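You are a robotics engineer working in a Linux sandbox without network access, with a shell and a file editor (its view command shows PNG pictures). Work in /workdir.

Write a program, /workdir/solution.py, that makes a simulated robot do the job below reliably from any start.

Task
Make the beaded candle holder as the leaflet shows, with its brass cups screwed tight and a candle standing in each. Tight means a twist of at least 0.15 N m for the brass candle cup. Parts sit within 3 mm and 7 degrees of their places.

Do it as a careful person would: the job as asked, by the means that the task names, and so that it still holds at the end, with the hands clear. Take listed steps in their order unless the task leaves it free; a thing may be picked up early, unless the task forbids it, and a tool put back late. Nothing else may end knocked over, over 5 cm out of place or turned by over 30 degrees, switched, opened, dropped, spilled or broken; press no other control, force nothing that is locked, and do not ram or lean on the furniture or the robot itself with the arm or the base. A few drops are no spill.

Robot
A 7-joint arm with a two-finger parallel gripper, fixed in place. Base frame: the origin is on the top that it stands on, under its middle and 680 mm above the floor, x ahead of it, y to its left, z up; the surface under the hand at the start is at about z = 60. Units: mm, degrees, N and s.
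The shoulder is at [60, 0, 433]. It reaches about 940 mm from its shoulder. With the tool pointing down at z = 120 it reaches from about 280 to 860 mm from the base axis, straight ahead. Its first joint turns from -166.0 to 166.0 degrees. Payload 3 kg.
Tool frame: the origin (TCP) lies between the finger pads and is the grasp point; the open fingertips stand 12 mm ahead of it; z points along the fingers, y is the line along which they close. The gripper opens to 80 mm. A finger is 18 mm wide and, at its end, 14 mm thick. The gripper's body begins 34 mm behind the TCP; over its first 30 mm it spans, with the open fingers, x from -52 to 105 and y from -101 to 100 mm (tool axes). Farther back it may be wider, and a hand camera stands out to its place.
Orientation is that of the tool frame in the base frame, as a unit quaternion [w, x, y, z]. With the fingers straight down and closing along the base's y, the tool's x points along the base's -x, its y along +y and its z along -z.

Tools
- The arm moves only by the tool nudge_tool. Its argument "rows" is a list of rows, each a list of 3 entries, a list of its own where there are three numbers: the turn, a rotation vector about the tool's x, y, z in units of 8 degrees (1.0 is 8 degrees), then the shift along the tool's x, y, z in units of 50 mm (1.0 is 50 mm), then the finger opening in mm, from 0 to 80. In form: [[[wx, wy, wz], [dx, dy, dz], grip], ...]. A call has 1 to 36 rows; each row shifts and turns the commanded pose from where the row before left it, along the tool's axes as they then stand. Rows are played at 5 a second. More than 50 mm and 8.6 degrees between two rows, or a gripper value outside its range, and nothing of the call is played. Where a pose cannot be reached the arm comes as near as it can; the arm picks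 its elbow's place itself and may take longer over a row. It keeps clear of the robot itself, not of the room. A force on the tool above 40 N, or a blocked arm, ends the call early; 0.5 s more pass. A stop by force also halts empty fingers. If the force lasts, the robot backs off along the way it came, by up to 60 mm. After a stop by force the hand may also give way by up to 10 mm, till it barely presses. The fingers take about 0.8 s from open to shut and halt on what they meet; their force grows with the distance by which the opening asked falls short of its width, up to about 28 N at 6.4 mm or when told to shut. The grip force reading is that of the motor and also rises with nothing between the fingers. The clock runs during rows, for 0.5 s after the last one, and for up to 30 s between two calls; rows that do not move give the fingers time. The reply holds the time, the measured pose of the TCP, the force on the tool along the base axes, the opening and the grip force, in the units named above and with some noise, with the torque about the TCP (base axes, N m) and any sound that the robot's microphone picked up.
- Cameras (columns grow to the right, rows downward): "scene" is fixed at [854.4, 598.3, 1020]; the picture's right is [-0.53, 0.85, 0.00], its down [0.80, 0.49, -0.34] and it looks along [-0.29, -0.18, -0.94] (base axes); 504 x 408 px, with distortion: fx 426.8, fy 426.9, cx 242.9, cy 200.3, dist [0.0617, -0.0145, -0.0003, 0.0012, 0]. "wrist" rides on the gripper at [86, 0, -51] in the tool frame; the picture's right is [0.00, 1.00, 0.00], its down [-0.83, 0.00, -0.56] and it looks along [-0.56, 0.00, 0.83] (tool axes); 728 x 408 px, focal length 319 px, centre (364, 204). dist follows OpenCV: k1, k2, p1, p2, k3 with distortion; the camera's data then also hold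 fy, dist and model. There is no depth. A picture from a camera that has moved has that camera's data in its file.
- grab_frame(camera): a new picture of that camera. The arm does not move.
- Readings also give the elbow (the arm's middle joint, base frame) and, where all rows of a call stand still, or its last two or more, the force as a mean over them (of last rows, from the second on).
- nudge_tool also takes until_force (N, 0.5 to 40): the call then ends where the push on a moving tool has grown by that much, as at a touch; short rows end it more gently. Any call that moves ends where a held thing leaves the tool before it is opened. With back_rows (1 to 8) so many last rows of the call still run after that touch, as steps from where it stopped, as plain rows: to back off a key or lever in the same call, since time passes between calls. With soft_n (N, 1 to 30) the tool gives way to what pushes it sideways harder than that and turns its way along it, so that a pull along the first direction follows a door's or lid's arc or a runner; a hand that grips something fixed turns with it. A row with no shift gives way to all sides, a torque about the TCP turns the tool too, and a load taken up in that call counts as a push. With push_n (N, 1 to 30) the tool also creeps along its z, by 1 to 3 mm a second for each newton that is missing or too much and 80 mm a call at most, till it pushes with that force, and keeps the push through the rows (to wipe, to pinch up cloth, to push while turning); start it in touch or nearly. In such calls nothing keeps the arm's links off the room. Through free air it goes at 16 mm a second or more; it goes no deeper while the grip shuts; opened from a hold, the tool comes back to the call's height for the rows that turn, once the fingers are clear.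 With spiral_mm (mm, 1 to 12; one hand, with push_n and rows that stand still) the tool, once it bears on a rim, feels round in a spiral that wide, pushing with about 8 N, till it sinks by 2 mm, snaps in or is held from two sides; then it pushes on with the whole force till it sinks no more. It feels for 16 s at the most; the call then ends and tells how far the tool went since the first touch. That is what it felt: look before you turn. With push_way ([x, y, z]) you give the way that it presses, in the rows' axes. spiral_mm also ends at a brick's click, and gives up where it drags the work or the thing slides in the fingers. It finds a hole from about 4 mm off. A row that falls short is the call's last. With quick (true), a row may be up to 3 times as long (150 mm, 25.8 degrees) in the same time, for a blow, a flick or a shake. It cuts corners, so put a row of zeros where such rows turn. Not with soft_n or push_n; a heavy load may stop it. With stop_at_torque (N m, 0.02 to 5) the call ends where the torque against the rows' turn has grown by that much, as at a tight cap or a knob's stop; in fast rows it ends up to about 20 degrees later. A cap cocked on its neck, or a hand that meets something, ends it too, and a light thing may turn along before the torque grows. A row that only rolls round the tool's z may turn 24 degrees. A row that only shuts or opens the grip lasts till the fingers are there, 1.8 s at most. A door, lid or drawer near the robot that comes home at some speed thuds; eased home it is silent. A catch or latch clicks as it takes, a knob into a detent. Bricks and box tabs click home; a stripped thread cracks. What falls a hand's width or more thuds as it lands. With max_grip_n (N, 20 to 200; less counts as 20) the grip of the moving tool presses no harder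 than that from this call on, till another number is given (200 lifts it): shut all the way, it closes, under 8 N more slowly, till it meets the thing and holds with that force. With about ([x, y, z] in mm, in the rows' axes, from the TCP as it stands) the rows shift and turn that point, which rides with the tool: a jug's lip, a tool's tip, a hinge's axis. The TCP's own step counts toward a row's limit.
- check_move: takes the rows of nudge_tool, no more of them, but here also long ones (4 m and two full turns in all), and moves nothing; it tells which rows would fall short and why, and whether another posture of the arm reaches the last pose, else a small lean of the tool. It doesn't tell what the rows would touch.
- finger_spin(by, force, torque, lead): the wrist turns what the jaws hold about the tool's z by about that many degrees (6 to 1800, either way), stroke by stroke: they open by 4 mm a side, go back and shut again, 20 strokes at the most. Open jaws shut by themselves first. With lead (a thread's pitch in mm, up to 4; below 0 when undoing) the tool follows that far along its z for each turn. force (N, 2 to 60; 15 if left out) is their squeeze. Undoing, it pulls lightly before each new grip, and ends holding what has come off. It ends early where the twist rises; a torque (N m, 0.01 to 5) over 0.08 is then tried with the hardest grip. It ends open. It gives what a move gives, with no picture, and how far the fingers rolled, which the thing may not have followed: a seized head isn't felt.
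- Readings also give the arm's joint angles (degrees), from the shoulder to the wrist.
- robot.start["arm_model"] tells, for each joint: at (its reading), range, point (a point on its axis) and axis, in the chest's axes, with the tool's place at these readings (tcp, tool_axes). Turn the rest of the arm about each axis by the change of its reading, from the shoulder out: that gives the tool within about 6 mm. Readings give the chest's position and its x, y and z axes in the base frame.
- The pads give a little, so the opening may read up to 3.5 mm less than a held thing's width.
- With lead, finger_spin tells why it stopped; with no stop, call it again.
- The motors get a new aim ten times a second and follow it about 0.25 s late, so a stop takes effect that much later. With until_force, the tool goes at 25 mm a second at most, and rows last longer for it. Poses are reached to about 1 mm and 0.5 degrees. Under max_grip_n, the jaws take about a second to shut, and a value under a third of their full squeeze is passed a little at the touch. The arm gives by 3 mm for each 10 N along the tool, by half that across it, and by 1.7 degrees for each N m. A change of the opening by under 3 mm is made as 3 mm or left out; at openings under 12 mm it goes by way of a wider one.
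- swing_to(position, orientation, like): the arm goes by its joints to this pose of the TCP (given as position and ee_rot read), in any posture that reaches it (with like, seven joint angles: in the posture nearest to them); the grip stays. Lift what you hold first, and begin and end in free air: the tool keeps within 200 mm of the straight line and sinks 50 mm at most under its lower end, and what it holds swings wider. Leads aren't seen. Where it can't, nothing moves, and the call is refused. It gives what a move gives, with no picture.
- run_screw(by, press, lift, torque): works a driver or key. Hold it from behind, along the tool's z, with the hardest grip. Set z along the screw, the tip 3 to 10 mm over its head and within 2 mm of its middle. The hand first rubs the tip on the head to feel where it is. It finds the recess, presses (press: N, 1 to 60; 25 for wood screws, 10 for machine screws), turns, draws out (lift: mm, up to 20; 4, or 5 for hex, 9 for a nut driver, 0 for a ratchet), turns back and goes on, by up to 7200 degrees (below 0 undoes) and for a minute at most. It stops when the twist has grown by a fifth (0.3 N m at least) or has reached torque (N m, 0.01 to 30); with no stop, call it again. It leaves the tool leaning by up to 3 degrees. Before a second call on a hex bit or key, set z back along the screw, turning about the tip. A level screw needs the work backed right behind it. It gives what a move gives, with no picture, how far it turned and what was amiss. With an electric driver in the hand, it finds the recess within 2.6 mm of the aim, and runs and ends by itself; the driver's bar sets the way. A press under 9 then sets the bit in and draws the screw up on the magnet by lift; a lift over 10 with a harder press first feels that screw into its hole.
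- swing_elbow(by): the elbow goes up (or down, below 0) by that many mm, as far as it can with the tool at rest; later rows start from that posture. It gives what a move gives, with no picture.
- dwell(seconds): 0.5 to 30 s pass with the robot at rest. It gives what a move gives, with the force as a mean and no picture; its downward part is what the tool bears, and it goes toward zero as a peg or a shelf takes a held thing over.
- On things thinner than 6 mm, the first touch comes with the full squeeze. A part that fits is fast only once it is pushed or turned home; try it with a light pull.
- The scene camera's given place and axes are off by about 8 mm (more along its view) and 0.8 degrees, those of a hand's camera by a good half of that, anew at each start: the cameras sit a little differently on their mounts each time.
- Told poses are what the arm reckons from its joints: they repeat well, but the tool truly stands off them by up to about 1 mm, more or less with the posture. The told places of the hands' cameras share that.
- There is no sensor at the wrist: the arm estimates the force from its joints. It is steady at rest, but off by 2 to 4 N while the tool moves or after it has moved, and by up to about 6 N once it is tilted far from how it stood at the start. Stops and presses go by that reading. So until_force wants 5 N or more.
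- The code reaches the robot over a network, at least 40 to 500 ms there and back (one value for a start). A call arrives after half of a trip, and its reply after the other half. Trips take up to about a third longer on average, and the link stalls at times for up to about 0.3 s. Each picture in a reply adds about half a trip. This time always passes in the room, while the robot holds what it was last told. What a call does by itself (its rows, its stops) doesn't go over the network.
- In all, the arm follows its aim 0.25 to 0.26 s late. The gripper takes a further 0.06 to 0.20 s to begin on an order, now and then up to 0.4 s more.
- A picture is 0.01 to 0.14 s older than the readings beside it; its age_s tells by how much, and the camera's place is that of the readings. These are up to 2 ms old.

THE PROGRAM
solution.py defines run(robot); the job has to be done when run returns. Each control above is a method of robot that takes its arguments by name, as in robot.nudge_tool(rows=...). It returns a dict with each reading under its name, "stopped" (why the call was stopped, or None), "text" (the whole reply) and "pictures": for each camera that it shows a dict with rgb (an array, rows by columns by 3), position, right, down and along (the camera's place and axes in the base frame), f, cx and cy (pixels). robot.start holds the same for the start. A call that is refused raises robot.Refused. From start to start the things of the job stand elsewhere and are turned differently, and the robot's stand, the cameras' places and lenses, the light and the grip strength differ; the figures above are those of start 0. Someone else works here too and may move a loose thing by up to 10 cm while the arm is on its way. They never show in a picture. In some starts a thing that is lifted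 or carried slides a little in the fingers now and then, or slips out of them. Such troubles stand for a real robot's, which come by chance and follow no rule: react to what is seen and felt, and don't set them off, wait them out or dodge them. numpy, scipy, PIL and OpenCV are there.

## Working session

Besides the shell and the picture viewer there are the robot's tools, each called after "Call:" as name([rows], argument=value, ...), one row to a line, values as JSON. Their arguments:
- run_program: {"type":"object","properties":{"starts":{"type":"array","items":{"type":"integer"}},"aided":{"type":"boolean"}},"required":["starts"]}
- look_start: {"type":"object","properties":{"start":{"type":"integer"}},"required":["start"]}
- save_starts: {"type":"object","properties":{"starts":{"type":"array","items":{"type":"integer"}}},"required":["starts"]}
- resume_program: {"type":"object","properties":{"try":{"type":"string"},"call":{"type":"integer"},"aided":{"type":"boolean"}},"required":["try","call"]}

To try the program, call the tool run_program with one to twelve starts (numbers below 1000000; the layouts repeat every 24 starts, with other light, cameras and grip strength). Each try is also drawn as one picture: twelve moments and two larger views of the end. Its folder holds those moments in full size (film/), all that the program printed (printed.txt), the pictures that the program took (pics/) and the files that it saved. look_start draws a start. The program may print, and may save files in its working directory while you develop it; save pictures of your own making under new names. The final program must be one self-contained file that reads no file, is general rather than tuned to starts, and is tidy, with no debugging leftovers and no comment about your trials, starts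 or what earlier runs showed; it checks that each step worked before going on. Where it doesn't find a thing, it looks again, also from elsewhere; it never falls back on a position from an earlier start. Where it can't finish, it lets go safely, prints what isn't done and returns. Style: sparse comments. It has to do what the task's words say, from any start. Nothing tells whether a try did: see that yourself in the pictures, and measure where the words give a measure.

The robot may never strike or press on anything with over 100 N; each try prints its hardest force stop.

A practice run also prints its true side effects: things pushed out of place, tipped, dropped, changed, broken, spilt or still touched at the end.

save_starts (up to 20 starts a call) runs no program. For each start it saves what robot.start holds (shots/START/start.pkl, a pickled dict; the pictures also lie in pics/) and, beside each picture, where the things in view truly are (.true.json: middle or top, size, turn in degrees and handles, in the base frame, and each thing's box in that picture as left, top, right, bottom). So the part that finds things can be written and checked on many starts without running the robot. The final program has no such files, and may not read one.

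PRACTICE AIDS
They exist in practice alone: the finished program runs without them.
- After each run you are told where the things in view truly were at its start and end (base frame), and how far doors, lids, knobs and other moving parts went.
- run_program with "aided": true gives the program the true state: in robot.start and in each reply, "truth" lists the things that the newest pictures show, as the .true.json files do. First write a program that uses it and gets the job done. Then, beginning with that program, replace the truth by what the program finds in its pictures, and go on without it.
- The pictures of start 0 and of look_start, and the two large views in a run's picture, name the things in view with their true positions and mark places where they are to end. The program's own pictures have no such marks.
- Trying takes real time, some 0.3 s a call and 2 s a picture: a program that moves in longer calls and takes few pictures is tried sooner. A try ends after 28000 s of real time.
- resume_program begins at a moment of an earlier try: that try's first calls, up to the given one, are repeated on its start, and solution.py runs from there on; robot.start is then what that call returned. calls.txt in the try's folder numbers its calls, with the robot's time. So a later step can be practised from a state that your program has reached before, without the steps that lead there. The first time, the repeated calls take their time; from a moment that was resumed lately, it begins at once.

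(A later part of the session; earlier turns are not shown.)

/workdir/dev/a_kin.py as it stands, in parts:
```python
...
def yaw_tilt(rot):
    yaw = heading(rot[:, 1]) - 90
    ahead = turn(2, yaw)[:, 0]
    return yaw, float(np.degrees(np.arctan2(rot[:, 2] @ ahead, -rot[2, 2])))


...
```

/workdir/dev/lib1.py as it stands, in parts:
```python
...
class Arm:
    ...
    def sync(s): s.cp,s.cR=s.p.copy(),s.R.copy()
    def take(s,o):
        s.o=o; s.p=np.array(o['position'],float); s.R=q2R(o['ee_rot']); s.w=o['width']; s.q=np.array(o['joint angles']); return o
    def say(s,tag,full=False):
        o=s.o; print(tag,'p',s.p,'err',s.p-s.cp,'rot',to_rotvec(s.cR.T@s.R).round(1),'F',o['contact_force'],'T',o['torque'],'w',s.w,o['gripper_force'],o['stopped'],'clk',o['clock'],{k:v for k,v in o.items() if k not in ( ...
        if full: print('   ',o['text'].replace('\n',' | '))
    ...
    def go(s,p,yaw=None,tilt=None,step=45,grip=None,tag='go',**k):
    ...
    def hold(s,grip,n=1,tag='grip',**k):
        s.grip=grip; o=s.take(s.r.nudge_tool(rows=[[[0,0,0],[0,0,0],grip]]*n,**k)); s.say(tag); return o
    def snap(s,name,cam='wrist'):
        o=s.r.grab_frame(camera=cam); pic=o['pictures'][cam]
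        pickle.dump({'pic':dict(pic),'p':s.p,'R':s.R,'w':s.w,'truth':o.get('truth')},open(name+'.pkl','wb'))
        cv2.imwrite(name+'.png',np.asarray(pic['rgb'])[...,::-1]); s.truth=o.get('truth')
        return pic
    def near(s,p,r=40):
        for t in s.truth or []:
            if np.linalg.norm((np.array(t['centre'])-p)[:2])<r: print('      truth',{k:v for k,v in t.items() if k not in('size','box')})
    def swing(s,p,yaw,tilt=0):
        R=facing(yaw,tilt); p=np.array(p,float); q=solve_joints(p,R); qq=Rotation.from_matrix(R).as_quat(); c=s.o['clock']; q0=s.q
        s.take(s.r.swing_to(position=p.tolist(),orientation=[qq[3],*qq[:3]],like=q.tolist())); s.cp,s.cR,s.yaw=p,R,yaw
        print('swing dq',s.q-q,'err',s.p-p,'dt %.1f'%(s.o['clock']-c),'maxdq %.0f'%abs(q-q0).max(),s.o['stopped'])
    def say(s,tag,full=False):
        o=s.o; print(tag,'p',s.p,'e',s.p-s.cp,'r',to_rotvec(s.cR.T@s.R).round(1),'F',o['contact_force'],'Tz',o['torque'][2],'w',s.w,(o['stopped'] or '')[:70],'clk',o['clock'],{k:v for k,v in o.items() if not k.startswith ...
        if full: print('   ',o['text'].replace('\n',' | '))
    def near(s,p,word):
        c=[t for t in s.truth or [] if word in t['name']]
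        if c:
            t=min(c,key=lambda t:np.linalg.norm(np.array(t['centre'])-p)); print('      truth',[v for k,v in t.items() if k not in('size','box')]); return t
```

View /workdir/v/t.png

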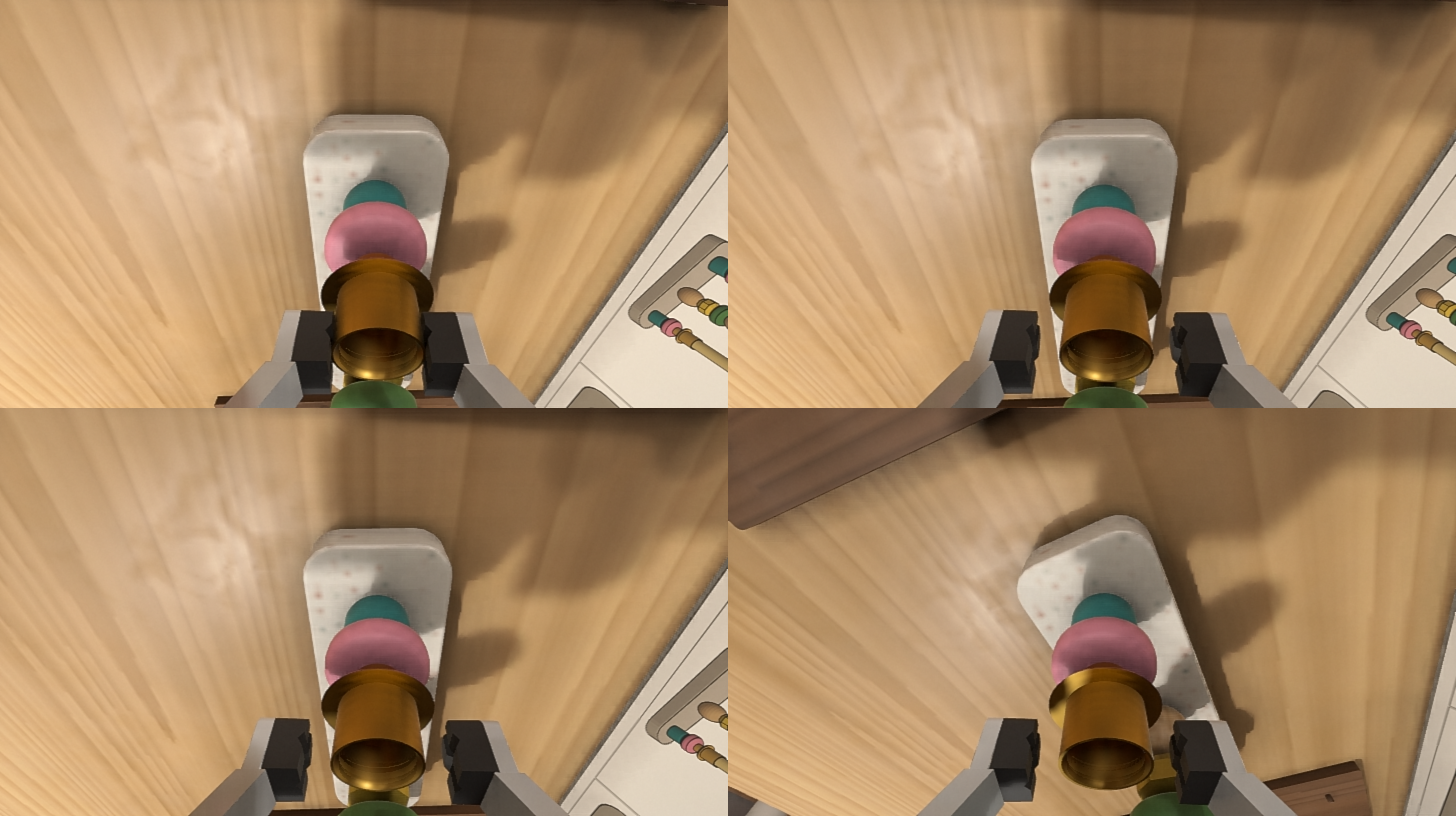

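```bash
cd /workdir; tail -9 runs/011_start15/calls.txt
cat > dev/e3.py <<'EOF'
def run(robot):
    a=Arm(robot); a.grip=42
    a.take(robot.finger_spin(by=600,lead=1,torque=0.22)); a.say('spin'); a.sync(); a.snap('s'); a.near(a.p,'cup'); a.near(a.p,'base')
    a.go([466.5,229.6,97.3],yaw=60,tilt=0); a.hold(0,n=3); a.snap('s'); a.near(a.p,'cup')
    def tw(d,n=1,**k):
        o=a.take(robot.nudge_tool(rows=[[[0,0,d/8],[0,0,d/360/50],0]]*n+[[[0,0,0],[0,0,0],0]]*2,**k))
        print('yaw %.1f'%yaw_tilt(a.R)[0],a.p,'F',o['contact_force'],'T',o['torque'],o['stopped'] or '',o.get('sound',''))
    for i in range(6): tw(15)
    a.snap('s'); a.near(a.p,'cup'); a.near(a.p,'base')
    for i in range(20):
        tw(4)
        if i%2: a.snap('s'); a.near(a.p,'cup'); a.near(a.p,'base')
EOF
cat dev/a_kin.py dev/lib1.py dev/e3.py > solution.py
```

```text
154 225.0 s grab_frame
155 228.6 s nudge_tool
156 228.8 s grab_frame
157 279.5 s finger_spin
158 279.7 s grab_frame
159 331.6 s finger_spin
160 331.7 s grab_frame
161 345.3 s finger_spin
162 345.5 s grab_frame
```

Call:
resume_program(try="011_start15", call=158, aided=true)

```text
start 15: the program ran to its end; ended at 365 s after 42 calls; force stops 0; side effects: candle cup is still touched; picture: runs/012_start15/film.png
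truly, at the start (base frame, mm): teal drum bead middle [348.0, 265.0, 20.0], turned -5.0 degrees; pink saucer bead middle [265.0, 127.0, 16.0], turned -5.0 degrees; wooden ball bead middle [342.0, 193.0, 23.0], turned -5.0 degrees; yellow faceted bead middle [282.0, 343.0, 19.0], turned -5.0 degrees; green saucer bead middle [723.0, 323.0, 16.0], turned 6.0 degrees; wooden ball bead middle [276.0, 271.0, 23.0], turned -5.0 degrees; teal drum bead middle [271.0, 199.0, 20.0], turned -5.0 degrees; pink saucer bead middle [337.0, 122.0, 16.0], turned -5.0 degrees; beeswax candle middle [815.0, 115.0, 51.0], turned 6.0 degrees; beeswax candle middle [808.0, 187.0, 51.0], turned 6.0 degrees; beeswax candle middle [801.0, 259.0, 51.0], turned 6.0 degrees; brass candle cup middle [744.0, 108.0, 25.0], turned -84.0 degrees; brass candle cup middle [737.0, 180.0, 25.0], turned -84.0 degrees; brass candle cup middle [730.0, 252.0, 25.0], turned -84.0 degrees; terrazzo candle base middle [545.0, 230.0, 64.0], turned 0.0 degrees; purple drum bead middle [354.0, 337.0, 20.0], turned -5.0 degrees
truly, at the end (base frame, mm): teal drum bead middle [467.0, 232.0, 35.0], turned -64.0 degrees; pink saucer bead middle [618.0, 193.0, 56.0], turned 90.0 degrees; wooden ball bead middle [542.0, 213.0, 39.0], turned -33.0 degrees; yellow faceted bead middle [543.0, 213.0, 65.0], turned -43.0 degrees; green saucer bead middle [542.0, 213.0, 84.0], turned -104.0 degrees; wooden ball bead middle [542.0, 213.0, 107.0], turned 26.0 degrees; teal drum bead middle [618.0, 193.0, 36.0], turned 76.0 degrees; pink saucer bead middle [467.0, 233.0, 55.0], turned -40.0 degrees; beeswax candle middle [815.0, 115.0, 51.0], turned 6.0 degrees; beeswax candle middle [808.0, 187.0, 51.0], turned 6.0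 degrees; beeswax candle middle [801.0, 259.0, 51.0], turned 6.0 degrees; brass candle cup middle [467.0, 233.0, 80.0], turned -122.0 degrees; brass candle cup middle [737.0, 180.0, 25.0], turned -84.0 degrees; brass candle cup middle [730.0, 252.0, 25.0], turned -84.0 degrees; terrazzo candle base middle [542.0, 213.0, 64.0], turned -15.0 degrees; purple drum bead middle [354.0, 337.0, 20.0], turned -5.0 degrees
.0], 0.0, 0, [0.0, 128.0]]
yaw -49.9 [466.3 229.8  97. ] F [-0.3, 1.0, -1.0] T [-0.12, 0.0, 0.16]  
yaw -53.7 [466.3 229.8  97. ] F [-0.3, -0.3, -1.0] T [0.09, -0.25, 0.12]  
      truth ['brass candle cup', [466.0, 229.0, 80.0], -87.0, 0, [63.0, 96.0]]
      truth ['terrazzo candle base', [544.0, 229.0, 64.0], 0.0, 0, [0.0, 128.0]]
yaw -57.5 [466.3 229.9  97.1] F [-0.3, -0.5, -0.8] T [0.1, -0.38, 0.25]  
yaw -61.6 [466.3 230.3  97.1] F [0.1, 0.9, -1.3] T [-0.09, -0.26, 0.29]  
      truth ['brass candle cup', [466.0, 230.0, 80.0], -95.0, 0, [63.0, 96.0]]
      truth ['terrazzo candle base', [544.0, 230.0, 64.0], 0.0, 0, [0.0, 128.0]]
yaw -65.3 [466.2 230.4  97. ] F [0.9, 0.8, -0.9] T [-0.06, 0.43, 0.15]  
yaw -69.4 [466.1 230.6  97.1] F [1.9, 3.2, -0.6] T [-0.14, 0.04, 0.34]  
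      truth ['brass candle cup', [466.0, 230.0, 80.0], -103.0, 0, [63.0, 97.0]]
      truth ['terrazzo candle base', [544.0, 230.0, 64.0], -1.0, 0, [0.0, 128.0]]
yaw -73.3 [466.1 230.8  97.2] F [1.7, 2.3, -0.3] T [-0.09, 0.25, 0.31]  
yaw -77.5 [466.  230.4  97.4] F [0.6, 1.1, 0.4] T [-0.11, -0.04, 0.48]  
      truth ['brass candle cup', [466.0, 230.0, 80.0], -111.0, 1, [63.0, 97.0]]
      truth ['terrazzo candle base', [544.0, 225.0, 64.0], -4.0, 1, [0.0, 129.0]]
yaw -81.4 [466.  230.6  97.6] F [0.5, 2.4, -0.6] T [-0.27, -0.39, 0.3]  
yaw -85.5 [466.1 230.4  97.7] F [2.5, 1.7, 0.5] T [0.16, 0.23, 0.36]  
      truth ['brass candle cup', [466.0, 230.0, 80.0], -117.0, 1, [63.0, 97.0]]
      truth ['terrazzo candle base', [543.0, 217.0, 65.0], -10.0, 1, [0.0, 129.0]]
yaw -89.4 [466.3 230.8  97.7] F [1.4, 0.7, -1.0] T [0.03, -0.03, 0.08]  
yaw -93.5 [466.2 230.6  97.7] F [-1.1, 1.8, -0.3] T [-0.19, 0.14, 0.42]  
      truth ['brass candle cup', [466.0, 231.0, 80.0], -122.0, 1, [63.0, 97.0]]
      truth ['terrazzo candle base', [542.0, 212.0, 64.0], -15.0, 1, [0.0, 129.0]]
yaw -97.6 [466.3 230.6  97.6] F [1.5, 1.9, -0.3] T [-0.18, -0.01, 0.24]  
yaw -101.4 [466.1 230.2  97.5] F [1.4, 1.9, -0.6] T [-0.1, 0.15, 0.15]  
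      truth ['brass candle cup', [467.0, 232.0, 80.0], -122.0, 0, [63.0, 96.0]]
      truth ['terrazzo candle base', [542.0, 212.0, 64.0], -15.0, 0, [0.0, 128.0]]
yaw -105.5 [465.9 230.1  97.7] F [0.0, -0.6, -1.5] T [-0.06, 0.25, 0.27]  
yaw -109.5 [465.8 230.4  97.8] F [-1.1, 1.9, -0.7] T [-0.11, -0.29, 0.11]  
      truth ['brass candle cup', [467.0, 233.0, 80.0], -122.0, 0, [63.0, 96.0]]
      truth ['terrazzo candle base', [542.0, 213.0, 64.0], -15.0, 0, [0.0, 128.0]]
```

```bash
cd /workdir; cut -c1-200 $(ls -d runs/* | tail -1)/printed.txt
```

```text
spin p [466.4 230.   97.3] e [ 0.6  0.1 -2. ] r [ 0.2  0.2 60.3] F [-0.5, -0.3, 0.1] Tz 0.01 w 42.0  clk 320.8 {'mean force': [-0.59, -0.14, 0.16], 'fingers rolled': 600.0, 'strokes': 5}
      truth ['brass candle cup', [466.0, 230.0, 80.0], 28.0, 0, [64.0, 97.0]]
      truth ['terrazzo candle base', [544.0, 230.0, 64.0], 0.0, 0, [0.0, 128.0]]
grip p [466.3 229.9  97.3] e [-0.2  0.3  0. ] r [-0.   0.3 -0.2] F [0.6, -1.1, -1.2] Tz 0.04 w 25.8  clk 326.9 {'mean force': [0.47, -0.77, -1.5]}
      truth ['brass candle cup', [466.0, 230.0, 80.0], 27.0, 0, [64.0, 97.0]]
yaw 45.0 [466.3 229.9  97.2] F [-0.2, -1.1, -0.7] T [-0.11, -0.14, -0.03]  
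yaw 30.1 [466.3 229.9  97.2] F [0.6, -0.3, -1.9] T [-0.06, 0.25, -0.06]  
yaw 15.1 [466.3 229.9  97.2] F [-1.7, -0.3, -0.4] T [0.02, -0.16, -0.06]  
yaw -0.2 [466.3 229.9  97.1] F [1.2, 0.0, 0.4] T [-0.02, 0.25, 0.03]  
yaw -14.9 [466.3 229.9  97.1] F [-1.8, 1.6, -0.1] T [-0.2, -0.12, 0.07]  
yaw -29.9 [466.3 229.8  97. ] F [-0.6, -0.8, 0.6] T [-0.11, -0.06, 0.13]  
      truth ['brass candle cup', [466.0, 229.0, 80.0], -63.0, 0, [64.0, 97.0]]
      truth ['terrazzo candle base', [544.0, 229.0, 64.0], 0.0, 0, [0.0, 128.0]]
yaw -34.0 [466.3 229.8  97. ] F [0.3, -0.8, 0.4] T [0.18, -0.03, 0.19]  
yaw -37.8 [466.3 229.8  97. ] F [-0.2, 0.7, -0.1] T [-0.12, -0.11, -0.08]  
      truth ['brass candle cup', [466.0, 229.0, 80.0], -71.0, 0, [63.0, 96.0]]
      truth ['terrazzo candle base', [544.0, 229.0, 64.0], 0.0, 0, [0.0, 128.0]]
yaw -41.9 [466.3 229.8  97. ] F [-1.5, 0.6, -1.3] T [-0.07, -0.15, 0.04]  
yaw -45.9 [466.3 229.8  97. ] F [0.1, 0.9, -0.6] T [-0.04, 0.04, 0.21]  
      truth ['brass candle cup', [466.0, 229.0, 80.0], -79.0, 0, [63.0, 96.0]]
      truth ['terrazzo candle base', [544.0, 229.0, 64.0], 0.0, 0, [0.0, 128.0]]
yaw -49.9 [466.3 229.8  97. ] F [-0.3, 1.0, -1.0] T [-0.12, 0.0, 0.16]  
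yaw -53.7 [466.3 229.8  97. ] F [-0.3, -0.3, -1.0] T [0.09, -0.25, 0.12]  
      truth ['brass candle cup', [466.0, 229.0, 80.0], -87.0, 0, [63.0, 96.0]]
      truth ['terrazzo candle base', [544.0, 229.0, 64.0], 0.0, 0, [0.0, 128.0]]
yaw -57.5 [466.3 229.9  97.1] F [-0.3, -0.5, -0.8] T [0.1, -0.38, 0.25]  
yaw -61.6 [466.3 230.3  97.1] F [0.1, 0.9, -1.3] T [-0.09, -0.26, 0.29]  
      truth ['brass candle cup', [466.0, 230.0, 80.0], -95.0, 0, [63.0, 96.0]]
      truth ['terrazzo candle base', [544.0, 230.0, 64.0], 0.0, 0, [0.0, 128.0]]
yaw -65.3 [466.2 230.4  97. ] F [0.9, 0.8, -0.9] T [-0.06, 0.43, 0.15]  
yaw -69.4 [466.1 230.6  97.1] F [1.9, 3.2, -0.6] T [-0.14, 0.04, 0.34]  
      truth ['brass candle cup', [466.0, 230.0, 80.0], -103.0, 0, [63.0, 97.0]]
      truth ['terrazzo candle base', [544.0, 230.0, 64.0], -1.0, 0, [0.0, 128.0]]
yaw -73.3 [466.1 230.8  97.2] F [1.7, 2.3, -0.3] T [-0.09, 0.25, 0.31]  
yaw -77.5 [466.  230.4  97.4] F [0.6, 1.1, 0.4] T [-0.11, -0.04, 0.48]  
      truth ['brass candle cup', [466.0, 230.0, 80.0], -111.0, 1, [63.0, 97.0]]
      truth ['terrazzo candle base', [544.0, 225.0, 64.0], -4.0, 1, [0.0, 129.0]]
yaw -81.4 [466.  230.6  97.6] F [0.5, 2.4, -0.6] T [-0.27, -0.39, 0.3]  
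yaw -85.5 [466.1 230.4  97.7] F [2.5, 1.7, 0.5] T [0.16, 0.23, 0.36]  
      truth ['brass candle cup', [466.0, 230.0, 80.0], -117.0, 1, [63.0, 97.0]]
      truth ['terrazzo candle base', [543.0, 217.0, 65.0], -10.0, 1, [0.0, 129.0]]
yaw -89.4 [466.3 230.8  97.7] F [1.4, 0.7, -1.0] T [0.03, -0.03, 0.08]  
yaw -93.5 [466.2 230.6  97.7] F [-1.1, 1.8, -0.3] T [-0.19, 0.14, 0.42]  
      truth ['brass candle cup', [466.0, 231.0, 80.0], -122.0, 1, [63.0, 97.0]]
      truth ['terrazzo candle base', [542.0, 212.0, 64.0], -15.0, 1, [0.0, 129.0]]
yaw -97.6 [466.3 230.6  97.6] F [1.5, 1.9, -0.3] T [-0.18, -0.01, 0.24]  
yaw -101.4 [466.1 230.2  97.5] F [1.4, 1.9, -0.6] T [-0.1, 0.15, 0.15]  
      truth ['brass candle cup', [467.0, 232.0, 80.0], -122.0, 0, [63.0, 96.0]]
      truth ['terrazzo candle base', [542.0, 212.0, 64.0], -15.0, 0, [0.0, 128.0]]
yaw -105.5 [465.9 230.1  97.7] F [0.0, -0.6, -1.5] T [-0.06, 0.25, 0.27]  
yaw -109.5 [465.8 230.4  97.8] F [-1.1, 1.9, -0.7] T [-0.11, -0.29, 0.11]  
      truth ['brass candle cup', [467.0, 233.0, 80.0], -122.0, 0, [63.0, 96.0]]
      truth ['terrazzo candle base', [542.0, 213.0, 64.0], -15.0, 0, [0.0, 128.0]]
```

```bash
cd /workdir; cat > dev/e4.py <<'EOF'
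def run(robot):
    a=Arm(robot); a.grip=42
    t=time.time()
    a.take(robot.finger_spin(by=1500,lead=1)); a.say('spin'); print(a.o['stopped'],time.time()-t); a.sync(); a.snap('s'); a.near(a.p,'cup'); a.near(a.p,'base')
    def rd(tag,n=10):
        t=time.time(); T=np.array([(lambda o:o['torque']+o['contact_force'])(a.take(robot.dwell(seconds=0.5))) for i in range(n)]); print(tag,'yaw %.1f'%yaw_tilt(a.R)[0],a.p,T.mean(0),'sd',T.std(0)[2].round(3),'%.1f'%(time.time()-t))
    def tw(d,n=1,g=0,dz=0,**k):
        o=a.take(robot.nudge_tool(rows=[[[0,0,d/8],[0,0,dz/50],g]]*n,**k))
        if o['stopped']: print(o['stopped'])
    rd('start')
    print([robot.dwell(seconds=4)['torque'][2] for i in range(6)])
    tw(-15,4,42); rd('back'); tw(4,1,42); rd('fwd4'); tw(4,1,42); rd('fwd8'); tw(12,1,42); rd('fwd20')
    tw(0,3,0); rd('shut'); a.snap('s'); a.near(a.p,'cup')
    tw(0,3,0,push_n=10); rd('press')
    for i in range(8):
        tw(6); rd('t'); a.snap('s'); a.near(a.p,'cup'); a.near(a.p,'base')
    tw(0,2,42); rd('open')
EOF
cat dev/a_kin.py dev/lib1.py dev/e4.py > solution.py
```

```text
(no output)
```

Call:
resume_program(try="011_start15", call=158, aided=true)

```text
start 15: the program ran to its end; ended at 590 s after 192 calls; force stops 0; side effects: none; picture: runs/013_start15/film.png
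truly, at the start (base frame, mm): teal drum bead middle [348.0, 265.0, 20.0], turned -5.0 degrees; pink saucer bead middle [265.0, 127.0, 16.0], turned -5.0 degrees; wooden ball bead middle [342.0, 193.0, 23.0], turned -5.0 degrees; yellow faceted bead middle [282.0, 343.0, 19.0], turned -5.0 degrees; green saucer bead middle [723.0, 323.0, 16.0], turned 6.0 degrees; wooden ball bead middle [276.0, 271.0, 23.0], turned -5.0 degrees; teal drum bead middle [271.0, 199.0, 20.0], turned -5.0 degrees; pink saucer bead middle [337.0, 122.0, 16.0], turned -5.0 degrees; beeswax candle middle [815.0, 115.0, 51.0], turned 6.0 degrees; beeswax candle middle [808.0, 187.0, 51.0], turned 6.0 degrees; beeswax candle middle [801.0, 259.0, 51.0], turned 6.0 degrees; brass candle cup middle [744.0, 108.0, 25.0], turned -84.0 degrees; brass candle cup middle [737.0, 180.0, 25.0], turned -84.0 degrees; brass candle cup middle [730.0, 252.0, 25.0], turned -84.0 degrees; terrazzo candle base middle [545.0, 230.0, 64.0], turned 0.0 degrees; purple drum bead middle [354.0, 337.0, 20.0], turned -5.0 degrees
truly, at the end (base frame, mm): teal drum bead middle [466.0, 229.0, 35.0], turned -49.0 degrees; pink saucer bead middle [622.0, 230.0, 56.0], turned 105.0 degrees; wooden ball bead middle [544.0, 229.0, 39.0], turned -18.0 degrees; yellow faceted bead middle [545.0, 229.0, 65.0], turned -28.0 degrees; green saucer bead middle [543.0, 230.0, 84.0], turned -90.0 degrees; wooden ball bead middle [544.0, 230.0, 107.0], turned 40.0 degrees; teal drum bead middle [622.0, 229.0, 36.0], turned 91.0 degrees; pink saucer bead middle [466.0, 229.0, 55.0], turned -25.0 degrees; beeswax candle middle [815.0, 115.0, 51.0], turned 6.0 degrees; beeswax candle middle [808.0, 187.0, 51.0], turned 6.0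 degrees; beeswax candle middle [801.0, 259.0, 51.0], turned 6.0 degrees; brass candle cup middle [466.0, 229.0, 80.0], turned -109.0 degrees; brass candle cup middle [737.0, 180.0, 25.0], turned -84.0 degrees; brass candle cup middle [730.0, 252.0, 25.0], turned -84.0 degrees; terrazzo candle base middle [544.0, 229.0, 64.0], turned 0.0 degrees; purple drum bead middle [354.0, 337.0, 20.0], turned -5.0 degrees
 -0.08 -1.27  0.82  0.02] sd 0.007 5.6
fwd8 yaw -268.2 [466.5 229.8  98.2] [-0.08  0.01  0.13 -0.77 -0.01 -0.99] sd 0.006 5.6
fwd20 yaw 79.9 [466.9 230.4  97.9] [-0.02 -0.07  0.03 -0.62 -0.9  -0.62] sd 0.006 5.4
shut yaw 79.4 [466.4 230.4  97.9] [-0.2  -0.19 -0.04 -0.83  0.07 -0.96] sd 0.05 44.6
      truth ['brass candle cup', [466.0, 229.0, 80.0], -104.0, 0, [63.0, 96.0]]
press yaw 79.7 [466.5 230.5  97.8] [-0.24 -0.14  0.02 -4.95 -2.63 12.05] sd 0.026 46.6
t yaw 74.2 [466.7 230.9  97.2] [-0.23 -0.33  0.2  -4.17  0.42  7.24] sd 0.053 48.3
      truth ['brass candle cup', [466.0, 229.0, 80.0], -105.0, 0, [63.0, 96.0]]
      truth ['terrazzo candle base', [544.0, 229.0, 64.0], 0.0, 0, [0.0, 128.0]]
t yaw 68.2 [466.7 231.2  96.7] [-0.18 -0.14  0.24 -1.84 -0.52  8.16] sd 0.072 39.6
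      truth ['brass candle cup', [466.0, 229.0, 80.0], -109.0, 0, [63.0, 96.0]]
      truth ['terrazzo candle base', [544.0, 229.0, 64.0], 0.0, 0, [0.0, 128.0]]
t yaw 62.0 [467.1 231.4  96.6] [-0.19  0.19  0.21 -1.47  0.58  6.5 ] sd 0.09 41.5
      truth ['brass candle cup', [466.0, 229.0, 80.0], -109.0, 0, [63.0, 96.0]]
      truth ['terrazzo candle base', [544.0, 229.0, 64.0], 0.0, 0, [0.0, 128.0]]
t yaw 55.7 [467.1 231.   96.6] [-0.11 -0.16  0.26 -1.15 -0.44  5.94] sd 0.103 39.9
      truth ['brass candle cup', [466.0, 229.0, 80.0], -109.0, 0, [63.0, 96.0]]
      truth ['terrazzo candle base', [544.0, 229.0, 64.0], 0.0, 0, [0.0, 128.0]]
t yaw 49.5 [467.5 231.   96.7] [-0.03 -0.07 -0.04  0.21  2.57  3.93] sd 0.083 40.8
      truth ['brass candle cup', [466.0, 229.0, 80.0], -109.0, 0, [63.0, 96.0]]
      truth ['terrazzo candle base', [544.0, 229.0, 64.0], 0.0, 0, [0.0, 128.0]]
t yaw 43.7 [467.9 231.1  96.8] [-0.26 -0.02 -0.02  2.77  2.05  6.26] sd 0.089 40.3
      truth ['brass candle cup', [466.0, 229.0, 80.0], -109.0, 0, [63.0, 96.0]]
      truth ['terrazzo candle base', [544.0, 229.0, 64.0], 0.0, 0, [0.0, 128.0]]
t yaw 37.8 [467.7 230.6  96.8] [-0.08  0.02 -0.25  0.85  0.32  4.87] sd 0.079 41.8
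      truth ['brass candle cup', [466.0, 229.0, 80.0], -108.0, 0, [63.0, 96.0]]
      truth ['terrazzo candle base', [544.0, 229.0, 64.0], 0.0, 0, [0.0, 128.0]]
t yaw 31.9 [467.3 230.3  96.8] [-0.08  0.02  0.39 -0.09 -0.76  6.84] sd 0.052 47.4
      truth ['brass candle cup', [466.0, 229.0, 80.0], -109.0, 0, [63.0, 96.0]]
      truth ['terrazzo candle base', [544.0, 229.0, 64.0], 0.0, 0, [0.0, 128.0]]
open yaw 32.0 [467.3 230.3  96.7] [-0.11 -0.07  0.06 -0.13  1.58 -0.19] sd 0.005 5.2
```

```bash
cd /workdir; cut -c1-200 $(ls -d runs/* | tail -1)/printed.txt | head -22
```

```text
spin p [466.5 230.1  97.7] e [ 0.7  0.2 -1.6] r [ -0.   -0.1 -40.9] F [-0.9, 0.6, 0.5] Tz -0.03 w 41.7 it turns too hard, or the strokes slip, at about 0.64 N m clk 355.2 {'mean force': [-0.77, 0.4, 0
it turns too hard, or the strokes slip, at about 0.64 N m 144.1512312889099
      truth ['brass candle cup', [466.0, 229.0, 80.0], -105.0, 0, [63.0, 96.0]]
      truth ['terrazzo candle base', [544.0, 229.0, 64.0], 0.0, 0, [0.0, 128.0]]
start yaw 39.6 [466.5 230.1  97.7] [-0.24 -0.16 -0.03 -0.89  0.7   0.59] sd 0.004 5.5
[-0.04, -0.04, -0.03, -0.03, -0.03, -0.03]
back yaw -260.3 [466.4 230.   97.4] [-0.15  0.03  0.01 -0.47  0.92 -0.82] sd 0.006 5.3
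fwd4 yaw -264.1 [466.4 229.9  97.3] [-0.05 -0.21 -0.08 -1.27  0.82  0.02] sd 0.007 5.6
fwd8 yaw -268.2 [466.5 229.8  98.2] [-0.08  0.01  0.13 -0.77 -0.01 -0.99] sd 0.006 5.6
fwd20 yaw 79.9 [466.9 230.4  97.9] [-0.02 -0.07  0.03 -0.62 -0.9  -0.62] sd 0.006 5.4
shut yaw 79.4 [466.4 230.4  97.9] [-0.2  -0.19 -0.04 -0.83  0.07 -0.96] sd 0.05 44.6
      truth ['brass candle cup', [466.0, 229.0, 80.0], -104.0, 0, [63.0, 96.0]]
press yaw 79.7 [466.5 230.5  97.8] [-0.24 -0.14  0.02 -4.95 -2.63 12.05] sd 0.026 46.6
t yaw 74.2 [466.7 230.9  97.2] [-0.23 -0.33  0.2  -4.17  0.42  7.24] sd 0.053 48.3
      truth ['brass candle cup', [466.0, 229.0, 80.0], -105.0, 0, [63.0, 96.0]]
      truth ['terrazzo candle base', [544.0, 229.0, 64.0], 0.0, 0, [0.0, 128.0]]
t yaw 68.2 [466.7 231.2  96.7] [-0.18 -0.14  0.24 -1.84 -0.52  8.16] sd 0.072 39.6
      truth ['brass candle cup', [466.0, 229.0, 80.0], -109.0, 0, [63.0, 96.0]]
      truth ['terrazzo candle base', [544.0, 229.0, 64.0], 0.0, 0, [0.0, 128.0]]
t yaw 62.0 [467.1 231.4  96.6] [-0.19  0.19  0.21 -1.47  0.58  6.5 ] sd 0.09 41.5
      truth ['brass candle cup', [466.0, 229.0, 80.0], -109.0, 0, [63.0, 96.0]]
      truth ['terrazzo candle base', [544.0, 229.0, 64.0], 0.0, 0, [0.0, 128.0]]
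```

```bash
cd /workdir; cat > dev/e5.py <<'EOF'
def run(robot):
    a=Arm(robot); H=230; a.grip=42
    def pick(n,k,x,y,z,w,yaw,tilt=0):
        a.go([a.p[0],a.p[1],max(H,a.p[2])]); a.grip=w+16; a.go(a.cp); a.swing([x,y,H],yaw,tilt); a.go([x,y,z+45],yaw,tilt); a.snap(n+'_pre')
        a.go([x,y,z],step=10,until_force=8); a.hold(0)
        assert a.w>w-4
        a.go([x,y,z+30],step=10); a.go([x,y,H],yaw,tilt)
    for n,(x,y),(X,Y,top),yaw in [('c2',(737,180),(622.3,229.5,70),120),('c3',(730,252),(544.4,229.5,128),90)]:
        pick(n,'cup',x,y,42,26,186)
        a.swing([X,Y,H],yaw); a.go([X,Y,top+55],tag='hover'); a.snap(n+'_hover'); a.near(a.p,'cup')
        a.go([X,Y,top+22],step=2,until_force=6,tag='seat'); a.snap(n+'_seat'); a.near(a.p,'cup')
        for i in range(2):
            t=time.time(); a.take(robot.finger_spin(by=1200 if i==0 else 400,lead=1,torque=0.2)); a.say('spin'); print(a.o['stopped'],time.time()-t); a.sync(); a.snap(f'{n}_spin{i}'); a.near(a.p,'cup'); a.near(a.p,'base')
        a.grip=42; a.yaw=yaw_tilt(a.R)[0]
EOF
cat dev/a_kin.py dev/lib1.py dev/e5.py > solution.py
```

```text
(no output)
```

Call:
resume_program(try="011_start15", call=162, aided=true)

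```text
start 15: the program ran to its end; ended at 608 s after 36 calls; force stops 0; side effects: none; picture: runs/014_start15/film.png
truly, at the start (base frame, mm): teal drum bead middle [348.0, 265.0, 20.0], turned -5.0 degrees; pink saucer bead middle [265.0, 127.0, 16.0], turned -5.0 degrees; wooden ball bead middle [342.0, 193.0, 23.0], turned -5.0 degrees; yellow faceted bead middle [282.0, 343.0, 19.0], turned -5.0 degrees; green saucer bead middle [723.0, 323.0, 16.0], turned 6.0 degrees; wooden ball bead middle [276.0, 271.0, 23.0], turned -5.0 degrees; teal drum bead middle [271.0, 199.0, 20.0], turned -5.0 degrees; pink saucer bead middle [337.0, 122.0, 16.0], turned -5.0 degrees; beeswax candle middle [815.0, 115.0, 51.0], turned 6.0 degrees; beeswax candle middle [808.0, 187.0, 51.0], turned 6.0 degrees; beeswax candle middle [801.0, 259.0, 51.0], turned 6.0 degrees; brass candle cup middle [744.0, 108.0, 25.0], turned -84.0 degrees; brass candle cup middle [737.0, 180.0, 25.0], turned -84.0 degrees; brass candle cup middle [730.0, 252.0, 25.0], turned -84.0 degrees; terrazzo candle base middle [545.0, 230.0, 64.0], turned 0.0 degrees; purple drum bead middle [354.0, 337.0, 20.0], turned -5.0 degrees
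truly, at the end (base frame, mm): teal drum bead middle [466.0, 229.0, 35.0], turned -49.0 degrees; pink saucer bead middle [622.0, 230.0, 55.0], turned 105.0 degrees; wooden ball bead middle [544.0, 230.0, 38.0], turned -18.0 degrees; yellow faceted bead middle [544.0, 229.0, 64.0], turned -28.0 degrees; green saucer bead middle [543.0, 230.0, 83.0], turned -90.0 degrees; wooden ball bead middle [544.0, 230.0, 106.0], turned 40.0 degrees; teal drum bead middle [622.0, 229.0, 35.0], turned 91.0 degrees; pink saucer bead middle [466.0, 229.0, 55.0], turned -25.0 degrees; beeswax candle middle [815.0, 115.0, 51.0], turned 6.0 degrees; beeswax candle middle [808.0, 187.0, 51.0], turned 6.0 degrees; beeswax candle middle [801.0, 259.0, 51.0], turned 6.0 degrees; brass candle cup middle [466.0, 229.0, 80.0], turned -98.0 degrees; brass candle cup middle [622.0, 229.0, 80.0], turned -158.0 degrees; brass candle cup middle [544.0, 229.0, 138.0], turned 166.0 degrees; terrazzo candle base middle [544.0, 229.0, 64.0], turned 0.0 degrees; purple drum bead middle [354.0, 337.0, 20.0], turned -5.0 degrees
n p [622.5 229.9  98.6] e [ 0.2  0.6 -2.9] r [   0.3   -0.2 -129.2] F [0.6, 0.9, -1.0] Tz 0.02 w 42.0  clk 435.4 {'mean force': [0.63, 1.05, -0.97], 'fingers rolled': 1130.0, 'strokes': 7}
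None 133.39220643043518
      truth ['brass candle cup', [622.0, 229.0, 81.0], 159.0, 0, [64.0, 97.0]]
      truth ['terrazzo candle base', [544.0, 230.0, 64.0], 0.0, 0, [0.0, 128.0]]
spin p [622.4 229.3  97. ] e [-0.1 -0.6 -1.6] r [  0.3   0.5 -58.2] F [-1.3, 0.2, -0.9] Tz 0.21 w 42.0 the twist at the wrist rose to the torque asked for clk 472.9 {'mean force': [-1.52, 0.42, -0.87], 'fingers rolled': 333.0, 'strokes': 4}
the twist at the wrist rose to the torque asked for 72.7719235420227
      truth ['brass candle cup', [622.0, 230.0, 80.0], -158.0, 0, [63.0, 96.0]]
      truth ['terrazzo candle base', [544.0, 230.0, 64.0], 0.0, 0, [0.0, 128.0]]
swing dq [-1.56  0.11  1.88 -0.16 -1.59  0.15  1.1 ] err [ 0.3 -0.2 -0.4] dt 6.3 maxdq 231 None
grip p [730.2 251.7  42. ] e [ 0.2 -0.3  0. ] r [-0.1 -0.   0.2] F [0.0, -0.1, -0.1] Tz 0.05 w 26.6  clk 487.6 {'mean force': [-0.22, -0.18, -0.31]}
swing dq [ 2.45 -0.01 -2.33 -0.03  1.3   0.13 -1.2 ] err [-0.2 -0.1  0. ] dt 3.3 maxdq 99 None
hover p [544.6 229.6 183.2] e [0.2 0.1 0.2] r [-0.  -0.2 -0.3] F [0.2, 0.3, -1.4] Tz 0.28 w 26.6  clk 494.6 
      truth ['brass candle cup', [545.0, 230.0, 166.0], 180.0, 0, [149.0, 182.0]]
seat p [543.8 229.3 159.5] e [-0.6 -0.2  9.5] r [-0.1 -0.1 -0.3] F [-1.8, -1.7, -0.1] Tz 0.34 w 26.6 stopped in row 14: the force on the tool changed by as much as was ask clk 498.4 
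      truth ['brass candle cup', [544.0, 229.0, 142.0], 179.0, 0, [125.0, 158.0]]
spin p [543.8 229.9 156.6] e [ 0.   0.6 -2.9] r [   0.1   -0.6 -158.9] F [-2.1, -0.9, -0.3] Tz 0.15 w 42.0  clk 562.2 {'mean force': [-2.02, -0.94, -0.27], 'fingers rolled': 1100.0, 'strokes': 7}
None 125.14877963066101
      truth ['brass candle cup', [544.0, 229.0, 139.0], 158.0, 0, [122.0, 155.0]]
      truth ['terrazzo candle base', [544.0, 229.0, 64.0], 0.0, 0, [0.0, 128.0]]
spin p [544.2 230.  154.9] e [ 0.4  0.1 -1.7] r [   0.2   -0.7 -168.8] F [0.9, -0.2, -0.4] Tz -0.1 w 41.7 the twist at the wrist rose to the torque asked for clk 607.7 {'mean force': [0.85, -0.22, -0.29], 'fingers rolled': 363.0, 'strokes': 5}
the twist at the wrist rose to the torque asked for 76.32808351516724
      truth ['brass candle cup', [544.0, 229.0, 138.0], 166.0, 0, [121.0, 154.0]]
      truth ['terrazzo candle base', [544.0, 229.0, 64.0], 0.0, 0, [0.0, 128.0]]
```

```bash
cd /workdir; cut -c1-250 $(ls -d runs/* | tail -1)/printed.txt | head -42
```

```text
swing dq [-0.7  -0.06  0.87 -0.01 -0.91  0.26  0.6 ] err [-0.3  0.   0.6] dt 6.1 maxdq 223 None
grip p [736.9 179.7  42.3] e [-0.1 -0.3  0.3] r [-0.2 -0.1  0.2] F [-0.4, -0.6, 0.3] Tz 0.22 w 26.6  clk 360.2 {'mean force': [-0.34, -0.64, 0.3]}
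swing dq [ 1.37  0.07 -1.36 -0.19  1.2   0.32 -1.  ] err [0.  0.7 0.3] dt 2.5 maxdq 72 None
hover p [622.5 229.6 125.8] e [0.2 0.1 0.8] r [ 0.  -0.2 -0.3] F [-0.4, -1.5, -0.7] Tz 0.1 w 26.6  clk 366.8 
      truth ['brass candle cup', [622.0, 229.0, 108.0], -150.0, 1, [91.0, 124.0]]
seat p [622.3 229.3 101.5] e [ 0.  -0.2  9.5] r [-0.2 -0.1 -0.3] F [-0.3, 0.3, -0.5] Tz 0.15 w 26.6 stopped in row 16: the force on the tool changed by as much as was ask clk 370.9 
      truth ['brass candle cup', [622.0, 229.0, 84.0], -150.0, 0, [67.0, 100.0]]
spin p [622.5 229.9  98.6] e [ 0.2  0.6 -2.9] r [   0.3   -0.2 -129.2] F [0.6, 0.9, -1.0] Tz 0.02 w 42.0  clk 435.4 {'mean force': [0.63, 1.05, -0.97], 'fingers rolled': 1130.0, 'strokes': 7}
None 133.39220643043518
      truth ['brass candle cup', [622.0, 229.0, 81.0], 159.0, 0, [64.0, 97.0]]
      truth ['terrazzo candle base', [544.0, 230.0, 64.0], 0.0, 0, [0.0, 128.0]]
spin p [622.4 229.3  97. ] e [-0.1 -0.6 -1.6] r [  0.3   0.5 -58.2] F [-1.3, 0.2, -0.9] Tz 0.21 w 42.0 the twist at the wrist rose to the torque asked for clk 472.9 {'mean force': [-1.52, 0.42, -0.87], 'fingers rolled': 333.0, 'strokes': 4}
the twist at the wrist rose to the torque asked for 72.7719235420227
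      truth ['brass candle cup', [622.0, 230.0, 80.0], -158.0, 0, [63.0, 96.0]]
      truth ['terrazzo candle base', [544.0, 230.0, 64.0], 0.0, 0, [0.0, 128.0]]
swing dq [-1.56  0.11  1.88 -0.16 -1.59  0.15  1.1 ] err [ 0.3 -0.2 -0.4] dt 6.3 maxdq 231 None
grip p [730.2 251.7  42. ] e [ 0.2 -0.3  0. ] r [-0.1 -0.   0.2] F [0.0, -0.1, -0.1] Tz 0.05 w 26.6  clk 487.6 {'mean force': [-0.22, -0.18, -0.31]}
swing dq [ 2.45 -0.01 -2.33 -0.03  1.3   0.13 -1.2 ] err [-0.2 -0.1  0. ] dt 3.3 maxdq 99 None
hover p [544.6 229.6 183.2] e [0.2 0.1 0.2] r [-0.  -0.2 -0.3] F [0.2, 0.3, -1.4] Tz 0.28 w 26.6  clk 494.6 
      truth ['brass candle cup', [545.0, 230.0, 166.0], 180.0, 0, [149.0, 182.0]]
seat p [543.8 229.3 159.5] e [-0.6 -0.2  9.5] r [-0.1 -0.1 -0.3] F [-1.8, -1.7, -0.1] Tz 0.34 w 26.6 stopped in row 14: the force on the tool changed by as much as was ask clk 498.4 
      truth ['brass candle cup', [544.0, 229.0, 142.0], 179.0, 0, [125.0, 158.0]]
spin p [543.8 229.9 156.6] e [ 0.   0.6 -2.9] r [   0.1   -0.6 -158.9] F [-2.1, -0.9, -0.3] Tz 0.15 w 42.0  clk 562.2 {'mean force': [-2.02, -0.94, -0.27], 'fingers rolled': 1100.0, 'strokes': 7}
None 125.14877963066101
      truth ['brass candle cup', [544.0, 229.0, 139.0], 158.0, 0, [122.0, 155.0]]
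      truth ['terrazzo candle base', [544.0, 229.0, 64.0], 0.0, 0, [0.0, 128.0]]
spin p [544.2 230.  154.9] e [ 0.4  0.1 -1.7] r [   0.2   -0.7 -168.8] F [0.9, -0.2, -0.4] Tz -0.1 w 41.7 the twist at the wrist rose to the torque asked for clk 607.7 {'mean force': [0.85, -0.22, -0.29], 'fingers rolled': 363.0, 'strokes': 5}
the twist at the wrist rose to the torque asked for 76.32808351516724
      truth ['brass candle cup', [544.0, 229.0, 138.0], 166.0, 0, [121.0, 154.0]]
      truth ['terrazzo candle base', [544.0, 229.0, 64.0], 0.0, 0, [0.0, 128.0]]
```

```bash
cd /workdir; tail -1 runs/014_start15/calls.txt; cat > dev/e6.py <<'EOF'
def run(robot):
    a=Arm(robot); H=260; a.grip=42
    def pick(n,k,x,y,z,w,yaw,tilt=0):
        a.go([a.p[0],a.p[1],max(H,a.p[2])]); a.grip=w+16; a.go(a.cp); a.swing([x-20,y,H-60],yaw,tilt); a.go([x,y,z+55],yaw,tilt); a.snap(n+'_pre')
        a.go([x,y,z],step=10,until_force=8,tag='down'); a.hold(0,max_grip_n=200 if n!='k1' else 20); a.snap(n+'_shut')
        assert a.w>w-4
        a.go([x,y,z+30],step=10,tag='lift'); a.go([x-40,y,H-30],yaw,tilt); a.snap(n+'_held'); a.near(a.p,'beeswax')
    for n,(x,y),(X,Y,top),yaw,tilt,off in [('k1',(815,115),(466.2,229.3,96),0,0,0),('k2',(808,187),(622.3,229.5,96),130,0,1.5),('k3',(801,259),(544.2,229.3,154),130,-20,0)]:
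        pick(n,'beeswax',x,y,68,22,186,tilt)
        a.swing([X+off,Y,H],yaw,tilt); a.go([X+off,Y,top+60+14],tag='hover'); a.snap(n+'_hover'); a.near(a.p,'beeswax')
        a.go([X+off,Y,top+60-26],step=2,until_force=6,tag='seat'); a.snap(n+'_seat'); a.near(a.p,'beeswax'); a.near(a.p,'base')
        a.go([X+off,Y,top+60-26],step=1,until_force=12,tag='seat'); a.snap(n+'_seat2'); a.near(a.p,'beeswax'); a.near(a.p,'base')
        a.hold(40); a.go([X,Y,top+110]); a.snap(n+'_done'); a.near(a.p,'beeswax')
    a.swing([560,120,300],90); a.snap('end1'); a.swing([545,100,200],90,20); a.snap('end2'); a.snap('end3','scene')
EOF
cat dev/a_kin.py dev/lib1.py dev/e6.py > solution.py
```

```text
198 607.9 s grab_frame
```

Call:
resume_program(try="014_start15", call=198, aided=true)

```text
start 15: the program ran to its end; ended at 705 s after 68 calls; force stops 0; side effects: none; picture: runs/015_start15/film.png
truly, at the start (base frame, mm): teal drum bead middle [348.0, 265.0, 20.0], turned -5.0 degrees; pink saucer bead middle [265.0, 127.0, 16.0], turned -5.0 degrees; wooden ball bead middle [342.0, 193.0, 23.0], turned -5.0 degrees; yellow faceted bead middle [282.0, 343.0, 19.0], turned -5.0 degrees; green saucer bead middle [723.0, 323.0, 16.0], turned 6.0 degrees; wooden ball bead middle [276.0, 271.0, 23.0], turned -5.0 degrees; teal drum bead middle [271.0, 199.0, 20.0], turned -5.0 degrees; pink saucer bead middle [337.0, 122.0, 16.0], turned -5.0 degrees; beeswax candle middle [815.0, 115.0, 51.0], turned 6.0 degrees; beeswax candle middle [808.0, 187.0, 51.0], turned 6.0 degrees; beeswax candle middle [801.0, 259.0, 51.0], turned 6.0 degrees; brass candle cup middle [744.0, 108.0, 25.0], turned -84.0 degrees; brass candle cup middle [737.0, 180.0,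 25.0], turned -84.0 degrees; brass candle cup middle [730.0, 252.0, 25.0], turned -84.0 degrees; terrazzo candle base middle [545.0, 230.0, 64.0], turned 0.0 degrees; purple drum bead middle [354.0, 337.0, 20.0], turned -5.0 degrees
truly, at the end (base frame, mm): teal drum bead middle [466.0, 229.0, 35.0], turned -49.0 degrees; pink saucer bead middle [622.0, 230.0, 55.0], turned 105.0 degrees; wooden ball bead middle [544.0, 230.0, 38.0], turned -18.0 degrees; yellow faceted bead middle [544.0, 229.0, 64.0], turned -28.0 degrees; green saucer bead middle [543.0, 230.0, 83.0], turned -90.0 degrees; wooden ball bead middle [544.0, 230.0, 106.0], turned 40.0 degrees; teal drum bead middle [622.0, 229.0, 35.0], turned 91.0 degrees; pink saucer bead middle [466.0, 229.0, 55.0], turned -25.0 degrees; beeswax candle middle [466.0, 229.0, 119.0], turned 180.0 degrees; beeswax candle middle [622.0, 229.0, 119.0], turned -50.0 degrees; beeswax candle middle [544.0, 229.0, 177.0], turned -51.0 degrees; brass candle cup middle [466.0, 229.0, 80.0], turned -98.0 degrees; brass candle cup middle [622.0, 229.0, 80.0], turned -158.0 degrees; brass candle cup middle [544.0, 229.0, 138.0], turned 166.0 degrees; terrazzo candle base middle [544.0, 229.0, 64.0], turned 0.0 degrees; candle board middle [769.0, 219.0, 12.0], turned 6.0 degrees
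[0.0, 128.0]]
seat p [622.8 229.7 136.7] e [-1.   0.2  6.7] r [-0.  -0.1  0.1] F [-5.2, 0.7, 0.9] Tz 0.08 w 22.1 stopped in row 23: the force on the tool changed by as much as was ask clk 670.8 
      truth ['beeswax candle', [623.0, 229.0, 120.0], -50.0, 1, [76.0, 163.0]]
      truth ['terrazzo candle base', [544.0, 229.0, 64.0], 0.0, 0, [0.0, 128.0]]
grip p [623.2 229.3 136.5] e [ 0.4 -0.4 -0.2] r [-0.  -0.  -0.1] F [-1.3, 0.5, -0.3] Tz -0.04 w 40.0  clk 672.3 {'mean force': [-2.48, 0.53, 0.14]}
      truth ['beeswax candle', [622.0, 229.0, 119.0], -50.0, 0, [76.0, 162.0]]
swing dq [ 1.01 -0.06 -1.16  0.03  1.82  0.09 -1.  ] err [-0.4 -0.2  0.1] dt 2.0 maxdq 49 None
down p [801.  259.   68.6] e [0.  0.  0.6] r [ 0.1 -0.2  0.3] F [-0.9, -0.2, -0.9] Tz 0.04 w 37.0  clk 682.7 
grip p [800.9 258.9  68.6] e [-0.1 -0.1  0.6] r [ 0.1 -0.2 -0.1] F [0.0, 0.1, -1.5] Tz 0.13 w 22.1  clk 683.9 {'mean force': [-0.23, 0.15, -1.35]}
lift p [801.1 258.8  98.2] e [ 0.1 -0.2  0.2] r [ 0.1 -0.2 -0.1] F [1.5, -0.8, -2.4] Tz 0.03 w 22.1  clk 685.5 
      truth ['beeswax candle', [761.0, 259.0, 213.0], 6.0, 0, [170.0, 256.0]]
swing dq [-0.25  0.01  0.36 -0.06 -0.27  0.21  0.1 ] err [-0.4 -0.2 -0.2] dt 3.1 maxdq 84 None
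hover p [543.8 229.4 227.7] e [-0.4  0.1 -0.3] r [ 0.1  0.  -0.1] F [0.8, 0.8, -1.4] Tz 0.13 w 22.1  clk 691.0 
      truth ['beeswax candle', [544.0, 229.0, 210.0], -51.0, 0, [167.0, 253.0]]
seat p [543.9 229.8 195. ] e [-0.3  0.5  7. ] r [-0.   0.1 -0.2] F [-0.6, -0.7, -0.2] Tz 0.22 w 22.1 stopped in row 18: the force on the tool changed by as much as was ask clk 695.6 
      truth ['beeswax candle', [544.0, 229.0, 177.0], -51.0, 0, [134.0, 220.0]]
      truth ['terrazzo candle base', [544.0, 229.0, 64.0], 0.0, 0, [0.0, 128.0]]
seat p [544.  229.6 194.9] e [-0.2  0.3  6.9] r [-0.1 -0.  -0. ] F [-2.7, 0.9, -0.3] Tz 0.12 w 22.1 stopped in row 8: the force on the tool changed by as much as was aske clk 698.1 
      truth ['beeswax candle', [544.0, 229.0, 177.0], -51.0, 0, [134.0, 220.0]]
      truth ['terrazzo candle base', [544.0, 229.0, 64.0], 0.0, 0, [0.0, 128.0]]
grip p [544.  229.6 194.9] e [0. 0. 0.] r [0. 0. 0.] F [-2.5, 1.0, -0.9] Tz 0.12 w 40.0  clk 699.5 {'mean force': [-2.4, 1.02, -0.76]}
      truth ['beeswax candle', [544.0, 229.0, 177.0], -51.0, 0, [134.0, 220.0]]
swing dq [-3.62 -0.03  3.52 -0.08 -0.09  0.08  0.1 ] err [ 0.3 -0.2  0.4] dt 1.9 maxdq 35 None
swing dq [-0.48 -0.05  0.5  -0.05 -0.12 -0.17  0.  ] err [0.6 0.3 0.3] dt 2.2 maxdq 42 None
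```

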